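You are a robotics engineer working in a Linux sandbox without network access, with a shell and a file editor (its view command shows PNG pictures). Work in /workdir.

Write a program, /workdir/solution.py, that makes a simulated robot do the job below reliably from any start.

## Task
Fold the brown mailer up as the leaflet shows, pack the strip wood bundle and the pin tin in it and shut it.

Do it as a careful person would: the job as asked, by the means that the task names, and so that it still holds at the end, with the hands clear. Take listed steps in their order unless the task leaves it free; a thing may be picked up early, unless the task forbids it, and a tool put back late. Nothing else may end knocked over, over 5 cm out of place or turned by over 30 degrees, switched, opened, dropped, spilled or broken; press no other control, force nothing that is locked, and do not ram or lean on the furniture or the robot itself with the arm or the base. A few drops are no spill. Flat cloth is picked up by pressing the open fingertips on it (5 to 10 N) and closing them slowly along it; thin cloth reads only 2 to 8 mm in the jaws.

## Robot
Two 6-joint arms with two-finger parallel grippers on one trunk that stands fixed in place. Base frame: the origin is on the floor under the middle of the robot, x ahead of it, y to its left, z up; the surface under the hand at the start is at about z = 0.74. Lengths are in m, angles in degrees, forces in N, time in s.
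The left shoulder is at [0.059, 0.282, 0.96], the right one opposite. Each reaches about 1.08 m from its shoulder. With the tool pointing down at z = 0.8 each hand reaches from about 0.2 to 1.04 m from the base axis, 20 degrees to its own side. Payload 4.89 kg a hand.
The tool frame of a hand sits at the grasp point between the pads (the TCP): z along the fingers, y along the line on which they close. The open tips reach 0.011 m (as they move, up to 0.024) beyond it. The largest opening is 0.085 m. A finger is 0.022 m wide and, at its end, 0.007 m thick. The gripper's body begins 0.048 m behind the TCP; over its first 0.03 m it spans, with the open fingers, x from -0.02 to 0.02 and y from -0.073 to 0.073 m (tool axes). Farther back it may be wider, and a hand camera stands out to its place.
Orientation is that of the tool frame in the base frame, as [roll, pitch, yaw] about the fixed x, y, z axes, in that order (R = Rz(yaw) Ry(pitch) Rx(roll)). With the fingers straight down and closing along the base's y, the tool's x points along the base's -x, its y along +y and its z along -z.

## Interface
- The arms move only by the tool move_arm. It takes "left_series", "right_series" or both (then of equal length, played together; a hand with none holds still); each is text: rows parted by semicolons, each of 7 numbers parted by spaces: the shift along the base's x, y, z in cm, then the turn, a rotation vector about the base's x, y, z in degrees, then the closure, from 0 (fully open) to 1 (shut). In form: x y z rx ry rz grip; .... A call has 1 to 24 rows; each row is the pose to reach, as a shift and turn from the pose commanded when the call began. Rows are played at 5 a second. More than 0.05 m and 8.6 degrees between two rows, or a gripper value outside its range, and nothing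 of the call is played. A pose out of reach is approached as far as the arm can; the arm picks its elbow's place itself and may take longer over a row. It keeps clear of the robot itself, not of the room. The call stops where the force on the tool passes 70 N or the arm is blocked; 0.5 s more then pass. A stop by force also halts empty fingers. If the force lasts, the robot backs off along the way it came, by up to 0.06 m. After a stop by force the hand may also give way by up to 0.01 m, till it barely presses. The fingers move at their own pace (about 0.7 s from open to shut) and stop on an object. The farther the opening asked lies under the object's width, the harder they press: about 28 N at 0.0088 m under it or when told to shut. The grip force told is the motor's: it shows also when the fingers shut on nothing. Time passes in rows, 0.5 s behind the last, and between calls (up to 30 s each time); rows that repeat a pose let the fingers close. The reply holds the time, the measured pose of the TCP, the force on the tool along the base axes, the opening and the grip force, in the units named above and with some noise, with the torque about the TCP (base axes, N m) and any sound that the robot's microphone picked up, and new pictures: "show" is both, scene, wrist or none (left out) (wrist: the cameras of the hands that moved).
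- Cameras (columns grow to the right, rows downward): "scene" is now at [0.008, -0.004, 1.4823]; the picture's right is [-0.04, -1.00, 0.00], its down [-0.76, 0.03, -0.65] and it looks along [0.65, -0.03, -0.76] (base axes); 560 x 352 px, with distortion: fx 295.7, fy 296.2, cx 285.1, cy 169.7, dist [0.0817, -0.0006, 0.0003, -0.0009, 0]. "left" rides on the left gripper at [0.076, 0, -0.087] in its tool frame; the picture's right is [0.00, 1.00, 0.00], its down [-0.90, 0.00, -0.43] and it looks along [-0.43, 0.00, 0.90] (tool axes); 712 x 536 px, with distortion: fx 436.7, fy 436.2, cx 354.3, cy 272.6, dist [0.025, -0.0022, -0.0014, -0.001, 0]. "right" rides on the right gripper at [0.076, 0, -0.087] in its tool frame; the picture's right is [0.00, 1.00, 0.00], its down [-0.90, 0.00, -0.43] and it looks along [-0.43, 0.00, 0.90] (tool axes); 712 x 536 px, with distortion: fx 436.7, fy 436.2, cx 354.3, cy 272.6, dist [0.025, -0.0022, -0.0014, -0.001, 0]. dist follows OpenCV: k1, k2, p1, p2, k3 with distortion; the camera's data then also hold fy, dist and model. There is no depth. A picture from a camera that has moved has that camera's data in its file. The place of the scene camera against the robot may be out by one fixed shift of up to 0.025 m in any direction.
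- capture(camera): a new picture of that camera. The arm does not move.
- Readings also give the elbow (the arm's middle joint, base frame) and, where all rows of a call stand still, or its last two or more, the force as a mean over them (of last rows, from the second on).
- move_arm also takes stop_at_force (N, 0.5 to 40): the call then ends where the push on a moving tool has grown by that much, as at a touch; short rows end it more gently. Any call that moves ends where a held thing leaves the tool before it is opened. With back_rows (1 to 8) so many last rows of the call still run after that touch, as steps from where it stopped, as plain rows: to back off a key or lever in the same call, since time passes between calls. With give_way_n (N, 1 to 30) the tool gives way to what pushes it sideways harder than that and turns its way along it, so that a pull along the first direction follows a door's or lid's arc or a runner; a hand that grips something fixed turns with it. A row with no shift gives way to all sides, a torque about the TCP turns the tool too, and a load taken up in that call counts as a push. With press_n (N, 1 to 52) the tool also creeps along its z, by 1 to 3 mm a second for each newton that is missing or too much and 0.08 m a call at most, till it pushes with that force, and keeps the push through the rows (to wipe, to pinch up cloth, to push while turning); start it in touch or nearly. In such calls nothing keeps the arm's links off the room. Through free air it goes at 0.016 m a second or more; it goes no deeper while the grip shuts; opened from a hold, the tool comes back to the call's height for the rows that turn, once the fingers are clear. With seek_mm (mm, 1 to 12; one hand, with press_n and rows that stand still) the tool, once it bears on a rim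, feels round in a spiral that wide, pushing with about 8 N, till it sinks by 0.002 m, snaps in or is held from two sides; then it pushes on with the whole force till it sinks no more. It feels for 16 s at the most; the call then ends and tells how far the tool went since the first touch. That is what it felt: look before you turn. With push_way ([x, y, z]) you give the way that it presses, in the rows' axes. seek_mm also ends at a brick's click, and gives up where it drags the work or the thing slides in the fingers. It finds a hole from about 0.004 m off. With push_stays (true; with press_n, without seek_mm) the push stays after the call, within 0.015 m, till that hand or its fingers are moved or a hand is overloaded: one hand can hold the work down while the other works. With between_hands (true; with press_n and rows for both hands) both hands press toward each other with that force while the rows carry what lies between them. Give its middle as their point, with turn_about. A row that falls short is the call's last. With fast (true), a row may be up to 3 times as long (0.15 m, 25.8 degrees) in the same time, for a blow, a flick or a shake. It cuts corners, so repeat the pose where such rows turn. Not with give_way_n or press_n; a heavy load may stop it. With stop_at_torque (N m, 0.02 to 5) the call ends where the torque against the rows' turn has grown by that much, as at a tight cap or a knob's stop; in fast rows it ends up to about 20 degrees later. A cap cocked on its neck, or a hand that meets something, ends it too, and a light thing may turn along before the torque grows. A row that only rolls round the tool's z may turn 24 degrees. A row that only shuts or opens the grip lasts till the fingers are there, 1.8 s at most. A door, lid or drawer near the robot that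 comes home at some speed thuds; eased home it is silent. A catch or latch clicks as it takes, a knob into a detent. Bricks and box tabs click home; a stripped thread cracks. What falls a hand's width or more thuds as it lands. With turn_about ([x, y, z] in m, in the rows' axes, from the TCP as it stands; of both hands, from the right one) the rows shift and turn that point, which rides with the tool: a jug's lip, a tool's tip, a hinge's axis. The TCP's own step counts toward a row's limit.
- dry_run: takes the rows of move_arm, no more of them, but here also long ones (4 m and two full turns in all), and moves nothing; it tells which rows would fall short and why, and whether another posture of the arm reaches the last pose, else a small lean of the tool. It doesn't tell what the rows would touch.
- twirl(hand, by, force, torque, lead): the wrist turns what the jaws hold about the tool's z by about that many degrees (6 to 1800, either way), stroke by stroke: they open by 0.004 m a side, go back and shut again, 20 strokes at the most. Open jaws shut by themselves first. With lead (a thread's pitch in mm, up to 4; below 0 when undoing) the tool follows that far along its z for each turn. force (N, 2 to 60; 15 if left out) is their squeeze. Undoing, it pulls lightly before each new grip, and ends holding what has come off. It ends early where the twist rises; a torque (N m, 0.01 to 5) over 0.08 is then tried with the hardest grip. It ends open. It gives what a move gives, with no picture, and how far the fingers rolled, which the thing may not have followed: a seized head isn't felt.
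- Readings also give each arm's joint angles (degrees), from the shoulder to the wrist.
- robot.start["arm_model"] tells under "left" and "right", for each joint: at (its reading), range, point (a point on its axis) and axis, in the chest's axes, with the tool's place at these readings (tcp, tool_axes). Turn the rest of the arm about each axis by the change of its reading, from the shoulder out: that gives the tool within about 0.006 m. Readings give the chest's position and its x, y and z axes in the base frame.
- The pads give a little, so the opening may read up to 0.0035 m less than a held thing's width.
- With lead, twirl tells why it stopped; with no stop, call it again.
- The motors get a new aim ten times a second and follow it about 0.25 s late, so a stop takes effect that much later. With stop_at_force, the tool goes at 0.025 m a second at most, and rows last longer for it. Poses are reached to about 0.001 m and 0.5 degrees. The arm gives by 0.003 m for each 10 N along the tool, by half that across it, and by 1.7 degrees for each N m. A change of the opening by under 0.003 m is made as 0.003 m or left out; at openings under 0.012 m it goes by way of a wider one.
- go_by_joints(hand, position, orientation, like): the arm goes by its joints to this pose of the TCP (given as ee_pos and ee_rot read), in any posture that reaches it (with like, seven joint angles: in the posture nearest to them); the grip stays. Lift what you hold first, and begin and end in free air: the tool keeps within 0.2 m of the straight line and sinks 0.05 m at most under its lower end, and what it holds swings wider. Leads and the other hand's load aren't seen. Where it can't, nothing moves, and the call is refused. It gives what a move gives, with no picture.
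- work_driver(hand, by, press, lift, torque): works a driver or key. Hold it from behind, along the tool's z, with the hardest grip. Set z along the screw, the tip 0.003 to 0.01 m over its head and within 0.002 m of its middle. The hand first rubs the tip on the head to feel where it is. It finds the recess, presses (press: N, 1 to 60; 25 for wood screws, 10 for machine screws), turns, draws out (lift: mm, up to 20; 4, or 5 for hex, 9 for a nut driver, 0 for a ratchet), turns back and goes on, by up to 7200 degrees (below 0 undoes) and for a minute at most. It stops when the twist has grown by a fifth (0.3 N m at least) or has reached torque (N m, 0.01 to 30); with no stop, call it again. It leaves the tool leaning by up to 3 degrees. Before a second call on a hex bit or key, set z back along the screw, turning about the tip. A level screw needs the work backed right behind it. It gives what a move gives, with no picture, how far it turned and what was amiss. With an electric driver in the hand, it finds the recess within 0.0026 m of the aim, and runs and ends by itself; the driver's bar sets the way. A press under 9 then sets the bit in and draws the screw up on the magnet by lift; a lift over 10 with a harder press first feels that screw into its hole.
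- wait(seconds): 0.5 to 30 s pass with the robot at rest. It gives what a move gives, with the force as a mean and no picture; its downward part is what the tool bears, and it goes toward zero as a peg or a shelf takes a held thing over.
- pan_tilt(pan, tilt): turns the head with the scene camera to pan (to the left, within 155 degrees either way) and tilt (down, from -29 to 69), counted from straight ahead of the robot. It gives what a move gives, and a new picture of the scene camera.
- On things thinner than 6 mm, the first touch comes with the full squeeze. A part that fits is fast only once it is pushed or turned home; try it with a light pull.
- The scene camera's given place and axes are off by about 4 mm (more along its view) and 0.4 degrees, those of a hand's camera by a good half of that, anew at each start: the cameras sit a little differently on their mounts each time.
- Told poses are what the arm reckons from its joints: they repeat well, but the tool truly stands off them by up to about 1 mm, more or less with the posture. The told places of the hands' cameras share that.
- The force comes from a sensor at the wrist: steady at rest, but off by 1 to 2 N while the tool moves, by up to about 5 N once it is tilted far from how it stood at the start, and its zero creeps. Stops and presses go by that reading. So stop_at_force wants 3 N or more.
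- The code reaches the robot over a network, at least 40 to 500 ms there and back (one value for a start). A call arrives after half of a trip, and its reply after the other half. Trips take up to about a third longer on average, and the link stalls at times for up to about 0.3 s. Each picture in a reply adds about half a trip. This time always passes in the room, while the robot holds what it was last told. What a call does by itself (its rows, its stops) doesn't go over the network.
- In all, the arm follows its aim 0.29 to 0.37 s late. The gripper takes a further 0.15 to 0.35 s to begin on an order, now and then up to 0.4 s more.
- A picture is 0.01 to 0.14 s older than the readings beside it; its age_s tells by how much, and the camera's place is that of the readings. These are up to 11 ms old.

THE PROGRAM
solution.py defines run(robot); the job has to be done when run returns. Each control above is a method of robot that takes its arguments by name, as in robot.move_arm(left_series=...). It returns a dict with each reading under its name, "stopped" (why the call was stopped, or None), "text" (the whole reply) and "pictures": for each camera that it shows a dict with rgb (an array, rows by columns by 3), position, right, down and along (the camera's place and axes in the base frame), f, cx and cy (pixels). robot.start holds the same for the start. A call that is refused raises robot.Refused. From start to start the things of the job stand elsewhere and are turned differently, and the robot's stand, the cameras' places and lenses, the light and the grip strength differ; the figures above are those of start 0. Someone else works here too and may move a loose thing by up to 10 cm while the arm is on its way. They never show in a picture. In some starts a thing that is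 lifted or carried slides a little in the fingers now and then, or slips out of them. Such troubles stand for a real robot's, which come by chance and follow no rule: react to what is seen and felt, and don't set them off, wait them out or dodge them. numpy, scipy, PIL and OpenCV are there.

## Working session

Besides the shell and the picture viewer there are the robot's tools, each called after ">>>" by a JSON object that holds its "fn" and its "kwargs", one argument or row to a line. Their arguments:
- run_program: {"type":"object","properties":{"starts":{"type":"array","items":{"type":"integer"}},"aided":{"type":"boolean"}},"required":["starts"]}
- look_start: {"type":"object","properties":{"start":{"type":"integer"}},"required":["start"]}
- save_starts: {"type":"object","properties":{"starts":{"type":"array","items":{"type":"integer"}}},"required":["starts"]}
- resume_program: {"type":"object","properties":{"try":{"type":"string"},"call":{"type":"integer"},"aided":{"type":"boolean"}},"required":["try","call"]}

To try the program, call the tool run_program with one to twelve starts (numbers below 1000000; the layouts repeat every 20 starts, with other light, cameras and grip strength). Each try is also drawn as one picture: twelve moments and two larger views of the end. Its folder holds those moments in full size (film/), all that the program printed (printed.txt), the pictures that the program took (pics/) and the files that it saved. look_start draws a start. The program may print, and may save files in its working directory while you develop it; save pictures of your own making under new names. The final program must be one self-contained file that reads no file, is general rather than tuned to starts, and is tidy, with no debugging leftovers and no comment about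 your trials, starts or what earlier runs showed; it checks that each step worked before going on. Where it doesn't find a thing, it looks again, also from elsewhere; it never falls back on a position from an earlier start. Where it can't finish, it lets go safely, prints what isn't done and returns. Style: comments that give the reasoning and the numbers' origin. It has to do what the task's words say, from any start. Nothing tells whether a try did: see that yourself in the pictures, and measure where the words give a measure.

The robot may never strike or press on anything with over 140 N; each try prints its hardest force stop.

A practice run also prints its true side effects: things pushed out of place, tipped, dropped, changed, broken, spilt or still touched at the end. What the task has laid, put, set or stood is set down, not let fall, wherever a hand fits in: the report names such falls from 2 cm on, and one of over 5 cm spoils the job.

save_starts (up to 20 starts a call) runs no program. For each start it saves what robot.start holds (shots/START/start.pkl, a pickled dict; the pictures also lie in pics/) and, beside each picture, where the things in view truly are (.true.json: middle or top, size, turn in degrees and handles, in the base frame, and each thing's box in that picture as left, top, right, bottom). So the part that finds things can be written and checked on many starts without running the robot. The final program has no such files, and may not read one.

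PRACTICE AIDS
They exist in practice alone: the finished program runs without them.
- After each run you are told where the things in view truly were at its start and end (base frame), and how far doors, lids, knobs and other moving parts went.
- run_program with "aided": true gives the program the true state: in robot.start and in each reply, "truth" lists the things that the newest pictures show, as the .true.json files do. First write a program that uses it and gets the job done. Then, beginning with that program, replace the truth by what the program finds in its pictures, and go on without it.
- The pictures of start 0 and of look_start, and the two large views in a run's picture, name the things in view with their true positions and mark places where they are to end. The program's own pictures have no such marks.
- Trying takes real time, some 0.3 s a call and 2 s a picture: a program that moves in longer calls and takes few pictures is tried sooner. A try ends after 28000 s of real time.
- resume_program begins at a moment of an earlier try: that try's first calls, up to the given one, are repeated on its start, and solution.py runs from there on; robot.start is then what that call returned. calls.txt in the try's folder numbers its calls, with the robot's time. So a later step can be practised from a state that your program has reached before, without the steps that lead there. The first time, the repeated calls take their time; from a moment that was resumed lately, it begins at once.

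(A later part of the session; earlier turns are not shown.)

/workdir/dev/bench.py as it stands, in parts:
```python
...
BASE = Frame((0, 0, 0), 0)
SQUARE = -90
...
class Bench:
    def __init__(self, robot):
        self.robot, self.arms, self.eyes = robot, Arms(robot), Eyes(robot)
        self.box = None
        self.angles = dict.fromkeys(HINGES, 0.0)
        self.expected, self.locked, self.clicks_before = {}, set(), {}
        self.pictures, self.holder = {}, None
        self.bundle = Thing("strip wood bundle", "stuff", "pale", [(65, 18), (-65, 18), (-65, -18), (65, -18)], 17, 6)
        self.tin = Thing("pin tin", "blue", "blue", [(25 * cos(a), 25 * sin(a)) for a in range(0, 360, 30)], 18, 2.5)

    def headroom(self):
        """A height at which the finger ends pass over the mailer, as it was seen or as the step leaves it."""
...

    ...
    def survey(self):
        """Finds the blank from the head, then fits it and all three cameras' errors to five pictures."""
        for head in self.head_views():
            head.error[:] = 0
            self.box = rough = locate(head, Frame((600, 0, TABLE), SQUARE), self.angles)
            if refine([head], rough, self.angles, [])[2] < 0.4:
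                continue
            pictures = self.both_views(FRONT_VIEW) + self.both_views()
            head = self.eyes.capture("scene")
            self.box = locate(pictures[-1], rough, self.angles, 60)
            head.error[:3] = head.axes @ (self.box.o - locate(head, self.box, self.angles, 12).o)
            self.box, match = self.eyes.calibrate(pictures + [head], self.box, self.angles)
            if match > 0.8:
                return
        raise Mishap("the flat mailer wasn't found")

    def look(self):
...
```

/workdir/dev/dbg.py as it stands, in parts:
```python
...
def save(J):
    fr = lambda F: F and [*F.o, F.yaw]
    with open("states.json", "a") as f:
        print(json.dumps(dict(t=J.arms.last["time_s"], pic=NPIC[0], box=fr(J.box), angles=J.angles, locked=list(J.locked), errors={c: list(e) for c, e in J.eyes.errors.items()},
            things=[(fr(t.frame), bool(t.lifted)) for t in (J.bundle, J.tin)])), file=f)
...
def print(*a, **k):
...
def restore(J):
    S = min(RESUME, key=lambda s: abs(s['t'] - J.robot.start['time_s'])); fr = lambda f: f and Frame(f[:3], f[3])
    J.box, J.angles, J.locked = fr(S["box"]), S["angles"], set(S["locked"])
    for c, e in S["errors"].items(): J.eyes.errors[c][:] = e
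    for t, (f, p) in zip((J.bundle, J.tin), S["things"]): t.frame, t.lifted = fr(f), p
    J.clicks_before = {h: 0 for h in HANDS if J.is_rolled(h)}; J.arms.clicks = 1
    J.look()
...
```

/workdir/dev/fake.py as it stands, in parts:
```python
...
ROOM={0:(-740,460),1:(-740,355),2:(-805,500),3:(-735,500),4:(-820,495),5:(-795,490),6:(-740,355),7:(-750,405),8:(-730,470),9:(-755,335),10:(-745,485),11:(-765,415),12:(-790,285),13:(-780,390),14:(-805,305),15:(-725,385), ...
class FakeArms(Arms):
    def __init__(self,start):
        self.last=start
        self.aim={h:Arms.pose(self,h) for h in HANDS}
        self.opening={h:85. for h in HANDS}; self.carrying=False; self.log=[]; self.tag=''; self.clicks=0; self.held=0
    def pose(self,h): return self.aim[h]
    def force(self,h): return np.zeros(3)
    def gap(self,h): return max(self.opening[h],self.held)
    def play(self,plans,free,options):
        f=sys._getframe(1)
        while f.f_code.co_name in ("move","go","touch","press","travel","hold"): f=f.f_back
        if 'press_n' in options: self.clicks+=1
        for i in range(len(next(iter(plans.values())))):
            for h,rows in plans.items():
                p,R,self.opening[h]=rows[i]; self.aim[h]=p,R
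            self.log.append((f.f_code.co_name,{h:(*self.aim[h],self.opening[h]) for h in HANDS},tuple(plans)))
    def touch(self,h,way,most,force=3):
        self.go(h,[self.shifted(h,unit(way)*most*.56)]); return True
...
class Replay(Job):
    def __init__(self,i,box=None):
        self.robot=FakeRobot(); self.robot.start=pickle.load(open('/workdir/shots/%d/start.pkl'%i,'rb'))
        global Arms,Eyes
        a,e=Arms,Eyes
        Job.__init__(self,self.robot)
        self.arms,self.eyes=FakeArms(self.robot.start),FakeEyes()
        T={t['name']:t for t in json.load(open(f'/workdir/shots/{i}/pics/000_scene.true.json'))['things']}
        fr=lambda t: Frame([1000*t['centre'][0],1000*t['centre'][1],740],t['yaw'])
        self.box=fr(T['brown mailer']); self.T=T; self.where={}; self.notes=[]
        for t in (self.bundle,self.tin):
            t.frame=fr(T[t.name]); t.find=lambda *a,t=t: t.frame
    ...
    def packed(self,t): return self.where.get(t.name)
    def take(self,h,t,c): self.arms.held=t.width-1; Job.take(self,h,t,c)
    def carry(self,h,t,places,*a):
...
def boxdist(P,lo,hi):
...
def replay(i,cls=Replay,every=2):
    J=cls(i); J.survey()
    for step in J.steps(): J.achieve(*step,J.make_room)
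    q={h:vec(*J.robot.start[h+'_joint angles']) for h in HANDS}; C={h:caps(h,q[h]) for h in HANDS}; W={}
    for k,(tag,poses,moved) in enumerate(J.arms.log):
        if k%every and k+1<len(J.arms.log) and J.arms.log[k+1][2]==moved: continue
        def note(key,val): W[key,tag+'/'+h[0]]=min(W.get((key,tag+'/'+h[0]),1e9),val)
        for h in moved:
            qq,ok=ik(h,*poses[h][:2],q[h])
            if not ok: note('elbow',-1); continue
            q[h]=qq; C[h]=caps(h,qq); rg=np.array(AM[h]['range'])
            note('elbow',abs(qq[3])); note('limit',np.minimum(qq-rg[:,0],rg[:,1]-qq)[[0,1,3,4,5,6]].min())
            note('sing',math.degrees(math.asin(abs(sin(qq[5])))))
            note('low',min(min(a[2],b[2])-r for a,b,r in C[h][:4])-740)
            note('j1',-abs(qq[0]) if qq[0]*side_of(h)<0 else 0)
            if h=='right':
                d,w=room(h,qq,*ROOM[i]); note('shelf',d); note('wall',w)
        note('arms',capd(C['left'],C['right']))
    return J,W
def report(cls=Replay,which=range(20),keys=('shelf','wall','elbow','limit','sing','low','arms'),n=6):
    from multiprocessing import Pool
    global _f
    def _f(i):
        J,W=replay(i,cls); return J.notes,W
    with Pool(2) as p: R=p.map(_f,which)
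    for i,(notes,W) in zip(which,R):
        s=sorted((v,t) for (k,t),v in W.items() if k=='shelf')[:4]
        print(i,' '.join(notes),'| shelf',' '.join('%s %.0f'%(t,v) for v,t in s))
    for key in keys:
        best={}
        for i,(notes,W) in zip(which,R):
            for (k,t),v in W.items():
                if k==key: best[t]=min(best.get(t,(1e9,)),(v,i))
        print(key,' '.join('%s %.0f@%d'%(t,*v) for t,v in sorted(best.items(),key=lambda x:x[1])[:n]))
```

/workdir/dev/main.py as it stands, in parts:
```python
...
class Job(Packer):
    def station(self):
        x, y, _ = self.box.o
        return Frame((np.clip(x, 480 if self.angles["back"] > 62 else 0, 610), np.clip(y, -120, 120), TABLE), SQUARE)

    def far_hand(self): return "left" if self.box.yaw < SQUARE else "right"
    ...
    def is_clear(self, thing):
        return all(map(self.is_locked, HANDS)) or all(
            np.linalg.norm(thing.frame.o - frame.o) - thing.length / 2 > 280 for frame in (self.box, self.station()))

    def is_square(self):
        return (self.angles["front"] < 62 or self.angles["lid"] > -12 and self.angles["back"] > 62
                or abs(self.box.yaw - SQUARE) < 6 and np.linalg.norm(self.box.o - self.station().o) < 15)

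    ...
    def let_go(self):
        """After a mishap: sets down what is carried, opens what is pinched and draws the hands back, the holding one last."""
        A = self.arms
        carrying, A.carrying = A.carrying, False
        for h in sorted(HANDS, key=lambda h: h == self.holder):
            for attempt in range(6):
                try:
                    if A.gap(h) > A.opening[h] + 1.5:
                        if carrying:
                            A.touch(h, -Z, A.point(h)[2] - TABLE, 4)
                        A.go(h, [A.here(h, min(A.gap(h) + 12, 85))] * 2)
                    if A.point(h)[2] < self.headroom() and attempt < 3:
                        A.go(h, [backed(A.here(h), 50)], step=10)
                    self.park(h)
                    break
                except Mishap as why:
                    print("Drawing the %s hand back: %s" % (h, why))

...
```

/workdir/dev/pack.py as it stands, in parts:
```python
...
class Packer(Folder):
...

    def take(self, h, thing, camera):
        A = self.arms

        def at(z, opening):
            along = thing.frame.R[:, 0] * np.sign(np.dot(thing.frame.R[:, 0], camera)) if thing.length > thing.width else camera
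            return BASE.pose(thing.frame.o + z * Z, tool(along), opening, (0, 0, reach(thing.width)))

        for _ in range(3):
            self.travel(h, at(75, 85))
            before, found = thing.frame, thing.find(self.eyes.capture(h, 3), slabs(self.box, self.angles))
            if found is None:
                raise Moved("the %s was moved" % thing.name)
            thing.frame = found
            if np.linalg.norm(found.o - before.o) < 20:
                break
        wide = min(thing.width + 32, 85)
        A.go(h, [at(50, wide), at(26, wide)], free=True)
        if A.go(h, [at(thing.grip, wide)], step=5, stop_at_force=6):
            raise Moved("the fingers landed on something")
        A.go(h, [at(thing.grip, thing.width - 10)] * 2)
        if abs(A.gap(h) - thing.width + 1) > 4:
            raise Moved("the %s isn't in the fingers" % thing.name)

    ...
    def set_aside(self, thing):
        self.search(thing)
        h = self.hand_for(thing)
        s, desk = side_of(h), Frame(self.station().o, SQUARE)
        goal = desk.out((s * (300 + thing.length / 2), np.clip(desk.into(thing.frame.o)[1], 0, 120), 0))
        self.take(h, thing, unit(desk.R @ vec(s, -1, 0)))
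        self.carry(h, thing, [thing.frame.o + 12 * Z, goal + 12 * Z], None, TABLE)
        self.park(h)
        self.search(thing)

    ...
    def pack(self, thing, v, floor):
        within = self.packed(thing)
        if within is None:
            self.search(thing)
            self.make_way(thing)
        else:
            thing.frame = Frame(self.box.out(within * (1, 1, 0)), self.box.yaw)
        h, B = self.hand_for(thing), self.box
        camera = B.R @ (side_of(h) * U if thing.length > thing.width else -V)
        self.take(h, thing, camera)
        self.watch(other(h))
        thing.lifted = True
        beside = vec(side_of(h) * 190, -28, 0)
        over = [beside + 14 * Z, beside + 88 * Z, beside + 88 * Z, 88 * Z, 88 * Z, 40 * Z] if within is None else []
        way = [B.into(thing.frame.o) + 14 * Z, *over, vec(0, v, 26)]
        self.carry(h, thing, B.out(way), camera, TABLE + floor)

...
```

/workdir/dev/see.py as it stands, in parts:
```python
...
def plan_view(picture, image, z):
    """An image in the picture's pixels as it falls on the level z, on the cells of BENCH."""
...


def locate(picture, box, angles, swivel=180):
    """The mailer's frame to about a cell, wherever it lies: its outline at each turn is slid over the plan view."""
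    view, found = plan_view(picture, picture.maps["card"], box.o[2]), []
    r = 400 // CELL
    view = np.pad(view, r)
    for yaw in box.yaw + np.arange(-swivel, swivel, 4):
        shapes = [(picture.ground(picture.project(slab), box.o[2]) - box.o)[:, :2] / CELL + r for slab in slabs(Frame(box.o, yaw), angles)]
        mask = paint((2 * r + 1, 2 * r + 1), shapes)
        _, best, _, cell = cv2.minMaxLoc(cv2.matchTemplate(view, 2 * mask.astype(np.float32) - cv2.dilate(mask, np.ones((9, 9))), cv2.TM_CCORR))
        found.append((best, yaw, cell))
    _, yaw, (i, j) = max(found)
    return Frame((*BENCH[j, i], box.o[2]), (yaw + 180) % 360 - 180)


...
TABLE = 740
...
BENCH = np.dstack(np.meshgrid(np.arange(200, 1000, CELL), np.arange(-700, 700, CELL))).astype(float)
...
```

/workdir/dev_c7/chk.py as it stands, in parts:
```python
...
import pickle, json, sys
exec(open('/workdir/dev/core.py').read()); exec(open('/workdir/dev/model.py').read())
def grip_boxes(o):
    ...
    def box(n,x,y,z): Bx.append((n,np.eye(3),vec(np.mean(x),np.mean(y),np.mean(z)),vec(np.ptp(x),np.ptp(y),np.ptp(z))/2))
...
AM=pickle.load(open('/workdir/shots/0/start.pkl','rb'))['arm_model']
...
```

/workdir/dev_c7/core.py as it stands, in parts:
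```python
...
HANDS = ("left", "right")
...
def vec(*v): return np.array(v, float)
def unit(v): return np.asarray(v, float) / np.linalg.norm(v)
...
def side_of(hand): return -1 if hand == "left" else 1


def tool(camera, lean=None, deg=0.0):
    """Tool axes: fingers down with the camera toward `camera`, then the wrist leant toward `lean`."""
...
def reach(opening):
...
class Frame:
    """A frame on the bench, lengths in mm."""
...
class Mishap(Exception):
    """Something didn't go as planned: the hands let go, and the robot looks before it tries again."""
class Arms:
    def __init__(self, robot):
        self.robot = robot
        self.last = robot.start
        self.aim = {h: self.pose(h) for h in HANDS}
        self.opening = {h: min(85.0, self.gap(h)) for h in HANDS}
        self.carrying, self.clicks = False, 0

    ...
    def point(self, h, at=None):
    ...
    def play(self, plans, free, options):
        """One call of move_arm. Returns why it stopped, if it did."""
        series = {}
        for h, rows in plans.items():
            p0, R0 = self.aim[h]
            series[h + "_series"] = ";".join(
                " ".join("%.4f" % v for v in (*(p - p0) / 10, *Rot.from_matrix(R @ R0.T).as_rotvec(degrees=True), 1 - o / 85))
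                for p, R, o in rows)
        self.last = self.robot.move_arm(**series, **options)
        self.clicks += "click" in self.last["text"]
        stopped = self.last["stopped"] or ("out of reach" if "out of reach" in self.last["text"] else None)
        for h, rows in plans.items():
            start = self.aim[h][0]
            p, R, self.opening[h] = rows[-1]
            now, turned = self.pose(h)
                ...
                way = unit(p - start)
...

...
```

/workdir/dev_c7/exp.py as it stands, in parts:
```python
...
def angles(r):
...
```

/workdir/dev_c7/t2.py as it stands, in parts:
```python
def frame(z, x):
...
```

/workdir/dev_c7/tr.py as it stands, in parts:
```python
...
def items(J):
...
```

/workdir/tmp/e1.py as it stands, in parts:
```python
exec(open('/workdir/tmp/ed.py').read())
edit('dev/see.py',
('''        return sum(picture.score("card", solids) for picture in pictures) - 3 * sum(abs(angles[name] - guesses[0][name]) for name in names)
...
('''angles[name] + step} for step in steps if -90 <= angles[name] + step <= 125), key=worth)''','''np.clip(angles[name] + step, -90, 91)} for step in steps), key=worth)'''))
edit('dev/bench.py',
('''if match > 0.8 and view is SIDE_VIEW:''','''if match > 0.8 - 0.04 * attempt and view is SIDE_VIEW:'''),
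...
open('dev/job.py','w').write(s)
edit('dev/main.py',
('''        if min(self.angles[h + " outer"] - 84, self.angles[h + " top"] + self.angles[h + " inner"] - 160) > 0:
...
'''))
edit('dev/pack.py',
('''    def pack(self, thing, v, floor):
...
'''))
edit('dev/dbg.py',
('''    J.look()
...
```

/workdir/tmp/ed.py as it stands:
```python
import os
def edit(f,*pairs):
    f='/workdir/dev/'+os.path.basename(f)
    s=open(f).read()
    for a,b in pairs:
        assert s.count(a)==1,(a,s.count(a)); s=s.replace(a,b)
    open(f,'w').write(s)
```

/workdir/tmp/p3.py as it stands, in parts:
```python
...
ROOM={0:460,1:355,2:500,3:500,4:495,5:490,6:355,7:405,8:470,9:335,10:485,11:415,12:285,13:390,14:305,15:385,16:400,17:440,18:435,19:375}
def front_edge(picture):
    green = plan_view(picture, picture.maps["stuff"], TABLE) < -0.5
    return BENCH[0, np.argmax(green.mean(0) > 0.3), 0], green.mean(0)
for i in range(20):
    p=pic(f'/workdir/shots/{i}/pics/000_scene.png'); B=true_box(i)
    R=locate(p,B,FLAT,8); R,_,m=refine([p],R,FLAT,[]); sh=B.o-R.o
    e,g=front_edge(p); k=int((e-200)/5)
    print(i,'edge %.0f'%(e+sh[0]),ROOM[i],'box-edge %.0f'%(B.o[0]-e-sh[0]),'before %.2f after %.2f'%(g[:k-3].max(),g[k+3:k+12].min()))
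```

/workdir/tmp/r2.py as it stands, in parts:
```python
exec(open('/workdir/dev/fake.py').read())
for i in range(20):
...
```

```bash
cd /workdir; cp -r dev dev_c8; python3 - <<'E'
exec(open('tmp/ed.py').read())
edit('dev/main.py',('''        x, y, _ = self.box.o
        return Frame((np.clip(x, 480 if self.angles["back"] > 62 else 0, 610), np.clip(y, -120, 120), TABLE), SQUARE)
''','''        x = np.clip(self.edge + 125, 480 if self.angles["back"] > 62 else 430, 610)
        return Frame((x, np.interp(x, (480, 610), (-60, 20)), TABLE), SQUARE)
'''),('''        return all(map(self.is_locked, HANDS)) or all(
            np.linalg.norm(thing.frame.o - frame.o) - thing.length / 2 > 280 for frame in (self.box, self.station()))
''','''        return all(map(self.is_locked, HANDS)) or np.linalg.norm(thing.frame.o - self.station().o) - thing.length / 2 > 280
'''),('self.station().o) < 15)','self.station().o) < 25)'),
('''                    if A.point(h)[2] < self.headroom() and attempt < 3:''','''                    if A.point(h)[2] < self.headroom() and attempt < 3 and not A.blocked:'''))
edit('dev/core.py',('self.carrying, self.clicks = False, 0','self.carrying, self.blocked, self.clicks = False, False, 0'),
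('''        for h, rows in plans.items():
            start = self.aim[h][0]''','''        self.blocked = "leant on" in self.last["text"] and bool(stopped)
        for h, rows in plans.items():
            start = self.aim[h][0]'''))
edit('dev/bench.py',('        self.box = None\n','        self.box = self.edge = None\n'),
('''            if match > 0.8:
                return
        raise Mishap("the flat''','''            if match > 0.8:
                self.edge = np.clip(front_edge(head), self.box.o[0] - 250, self.box.o[0] - 50)
                return
        raise Mishap("the flat'''))
edit('dev/see.py',('''def locate(picture''','''def front_edge(picture):
    """The x at which the bench's green top begins."""
    green = plan_view(picture, picture.maps["stuff"], TABLE) < -0.5
    return BENCH[0, np.argmax(green.mean(0) > 0.3), 0]


def locate(picture'''))
edit('dev/dbg.py',('box=fr(J.box),','box=fr(J.box), edge=J.edge and float(J.edge),'),('''    for c, e in S["errors"]''','''    J.edge = S.get("edge", J.box.o[0] - 125)
    for c, e in S["errors"]'''))
edit('dev/fake.py',("self.T=T;","self.T=T; self.edge=EDGE[i];"),("class FakeArms","""EDGE=[449,352,506,506,504,500,351,412,455,351,505,404,299,407,301,402,406,453,451,398]
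ROOM={i:(ROOM[i][0],EDGE[i]) for i in ROOM}
LEAF={0:((893,-228),(934,204)),1:((801,-200),(798,144)),2:((952,-204),(926,224)),3:((941,-272),(926,152)),4:((983,-260),(899,160)),5:((922,-328),(978,100)),6:((782,-300),(827,128)),7:((841,-240),(866,124)),8:((990,-336),(865,84)),9:((816,-184),(772,234)),10:((996,-264),(921,160)),11:((863,-336),(871,100)),12:((698,-356),(834,52)),13:((876,-312),(852,116)),14:((721,-288),(820,120)),15:((876,-180),(791,240)),16:((912,-312),(823,108)),17:((921,-436),(900,-4)),18:((857,-300),(934,120)),19:((844,-320),(866,108))}
def leaflet(i,pose):
    a,b=vec(*LEAF[i][0],740),vec(*LEAF[i][1],740); e=unit(b-a); back=np.cross(e,Z); up=unit(.5*back+Z); n=np.cross(e,up)
    p,R,o=pose; P=np.concatenate([vec(*[(x,y,z) for x in(-1,0,1) for y in(-1,1) for z in(-1,0,1)])*h@S.T+c for _,S,c,h in GB[int(o//10)]])@R.T+p
    return boxdist((P-a)@np.column_stack([e,up,n]),vec(-5,0,0),vec(np.linalg.norm(b-a)+5,297,50)).min()
GB=[grip_boxes(min(o*10+5,85)) for o in range(9)]
class FakeArms"""),("            if h=='right':","            note('leaflet',leaflet(i,poses[h]))\n            if h=='right':"),("'low','arms')","'low','arms','leaflet')"),("self.clicks=0;","self.clicks=0; self.blocked=False;"))
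E
cat > tmp/r1.py <<'E'
exec(open('/workdir/dev/fake.py').read())
for i in ROOM: ROOM[i]=(-735,ROOM[i][1])
report()
E
time OMP_NUM_THREADS=1 python3 tmp/r1.py
```

```text
0 aside strip[694. 363.] sq615,1>574,-2 | shelf ear/r 21 park/r 24 take/r 29 wings_in/r 29
1 sq487,-27>477,-60 | shelf park/r 20 square/r 28 push_back/r 28 hold_inside/r 31
2 aside strip[672. 385.] sq632,-118>610,20 | shelf take/r 12 park/r 20 hold_for_front/r 20 wings_in/r 21
3 aside strip[659. 385.] sq637,-11>610,20 | shelf wings_in/r 21 ear/r 22 park/r 25 take/r 33
4 aside strip[724. 385.] sq635,-137>610,20 | shelf take/r 0 park/r 6 hold_for_front/r 17 wings_in/r 21
5 aside strip[730. 385.] sq632,-63>610,20 | shelf take/r 16 wings_in/r 21 ear/r 24 park/r 24
6 aside pin t[ 562. -385.] sq479,11>476,-60 | shelf park/r 20 hold_for_front/r 27 take/r 27 square/r 27
7 aside strip[604. 340.] sq534,-75>537,-25 | shelf ear/r 24 park/r 27 wings_in/r 28 take/r 30
8 aside strip[700. 367.] sq645,-105>580,2 | shelf wings_in/r 18 park/r 20 hold_for_front/r 23 ear/r 24
9 aside strip[564. 305.] aside pin t[ 518. -385.] sq499,-92>476,-60 | shelf park/r 19 push_back/r 28 hold_inside/r 30 hold_ears/r 31
10 aside strip[669. 385.] sq698,56>610,20 | shelf wings_in/r 19 ear/r 22 park/r 25 take/r 30
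11 aside strip[649. 335.] sq550,-4>529,-30 | shelf ear/r 25 park/r 28 wings_in/r 29 take/r 29
12 aside strip[513. 305.] sq428,-107>430,-60 sq430,-60>480,-60 | shelf park/r 21 square/r 25 push_back/r 30 hold_inside/r 34
13 aside strip[542. 337.] sq592,-23>532,-28 | shelf ear/r 25 take/r 26 park/r 27 wings_in/r 29
14 aside strip[550. 305.] sq428,-46>480,-60 | shelf park/r 8 square/r 15 hold_for_front/r 30 push_back/r 30
15 aside strip[595. 334.] sq538,-83>527,-31 | shelf ear/r 24 park/r 26 wings_in/r 29 take/r 32
16 aside strip[651. 336.] aside pin t[ 592. -354.] sq538,-11>531,-29 | shelf ear/r 25 park/r 27 wings_in/r 29 take/r 30
17 aside strip[698. 365.] sq595,-174>578,0 | shelf take/r 17 hold_for_front/r 17 park/r 18 wings_in/r 18
18 aside strip[602. 364.] sq580,-63>576,-1 | shelf ear/r 21 park/r 24 wings_in/r 29 take/r 31
19 aside strip[632. 331.] sq527,-79>523,-34 | shelf ear/r 25 park/r 26 wings_in/r 30 take/r 32
shelf take/r 0@4 park/r 6@4 square/r 15@14 hold_for_front/r 17@4 wings_in/r 18@8 ear/r 21@0
wall take/r 129@4 park/r 136@12 ear/r 148@12 carry/r 155@4 wing/r 166@14 hold_for_front/r 170@17
elbow back_wall/l 27@10 park/l 39@3 back_wall/r 43@18 wing/r 44@5 wing/l 44@5 get_under/l 50@4
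limit take/l -2@8 carry/l -2@8 ear/r 8@6 ear/l 12@6 wings_in/r 18@9 wings_in/l 20@6
sing ear/l 38@9 ear/r 38@5 wing/l 42@9 wing/r 44@5 park/l 44@14 park/r 44@5
low ear/r 63@5 ear/l 67@4 back_wall/r 77@12 back_wall/l 77@17 lock_side/r 95@10 lock_side/l 95@6
arms flap/r 42@13 flap/l 42@3 tuck/r 44@0 tuck/l 44@10 roll_side/r 48@17 front_wall/l 55@4
leaflet back_wall/l 17@8 back_wall/r 39@7 wing/r 46@12 park/l 50@8 get_under/l 54@8 lift_back/l 63@8
real	0m24.835s
user	0m44.187s
sys	0m0.116s
```

```bash
cd /workdir; python3 - <<'E'
exec(open('tmp/ed.py').read())
edit('dev/pack.py',('''    def take(self, h, thing, camera):
        A = self.arms

        def at(z, opening):
            along = thing.frame.R[:, 0] * np.sign(np.dot(thing.frame.R[:, 0], camera)) if thing.length > thing.width else camera
            return BASE.pose(thing.frame.o + z * Z, tool(along), opening, (0, 0, reach(thing.width)))
''','''    def take(self, h, thing):
        A = self.arms

        def at(z, opening):
            along = thing.frame.R[:, 0] if thing.length > thing.width else self.box.R @ V
            camera = along * np.sign(np.dot(along, (-1, -0.7 * side_of(h), 0)))
            return BASE.pose(thing.frame.o + z * Z, tool(camera), opening, (0, 0, reach(thing.width)))
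'''),('self.take(h, thing, unit(desk.R @ vec(s, -1, 0)))','self.take(h, thing)'),('        self.take(h, thing, camera)\n','        self.take(h, thing)\n'))
edit('dev/fake.py',('def take(self,h,t,c): self.arms.held=t.width-1; Job.take(self,h,t,c)','def take(self,h,t): self.arms.held=t.width-1; Job.take(self,h,t)'))
E
cat > tmp/r1.py <<'E'
exec(open('/workdir/dev/fake.py').read())
print(AM['left']['range'])
for i in ROOM: ROOM[i]=(-735 if ROOM[i][0]>-760 else ROOM[i][0]+15,ROOM[i][1])
report()
E
time OMP_NUM_THREADS=1 python3 tmp/r1.py | grep -v "^[0-9]"
```

```text
[[-170.0, 170.0], [-95.0, 112.0], [0.0, 0.0], [2.0, 164.0], [-66.0, 273.0], [-170.0, 170.0], [-175.0, 175.0]]
shelf wings_in/r 19@10 park/r 20@9 ear/r 21@0 hold_for_front/r 23@8 square/r 27@8 take/r 27@6
wall ear/r 148@1 park/r 166@1 wing/r 172@1 lift_side/r 184@1 carry/r 195@6 take/r 195@6
elbow back_wall/l 27@10 park/l 39@3 back_wall/r 43@18 wing/r 44@5 wing/l 44@5 get_under/l 50@4
limit ear/r 8@9 ear/l 12@6 wings_in/r 18@6 wings_in/l 20@6 park/l 22@12 get_under/r 23@6
sing ear/l 38@14 ear/r 38@5 wing/l 42@9 wing/r 44@5 park/l 44@14 park/r 44@5
low ear/r 63@5 ear/l 67@4 back_wall/r 77@12 back_wall/l 77@17 lock_side/r 95@10 lock_side/l 95@9
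arms flap/r 42@13 flap/l 42@3 tuck/r 44@0 tuck/l 44@10 roll_side/r 48@17 front_wall/l 55@4
leaflet back_wall/l 17@8 back_wall/r 39@7 wing/r 46@12 park/l 50@8 get_under/l 54@8 lift_back/l 63@8
real	0m24.820s
user	0m44.322s
sys	0m0.132s
```

```bash
cd /workdir
sh dev/mk.sh; cat dev/lg.sh dev/tl.sh
```

```text
# sh dev/lg.sh RUN : summary of a run's log
for d in /workdir/runs/$1*; do echo "## $d"; grep -E "^=====|^ *[0-9]+ [01]\.[0-9]+ |Trying|Stopped|^The|STOP.*(limit|reach|blocked)|correct|${2:-XXXX}" $d/log.txt | awk '/^=====/{printf "%-22s", substr($0,7,22); next} {print}' | cut -c1-150; done
# sh dev/tl.sh RUN [from-pattern] : log without noise
awk "/${2:-.}/{n=1} n" /workdir/runs/$1*/log.txt | grep -v "^ *pic \| park:" | sed -E 's/ (LBE|LFE|RBE|RFE|LO|RO|LT|RT|LI|RI)=-?[0-9]+//g; s/ W[0-9?]+\/[0-9?]+ E[^ ]* L[^ ]* R[^ ]*//' | cut -c1-120
```

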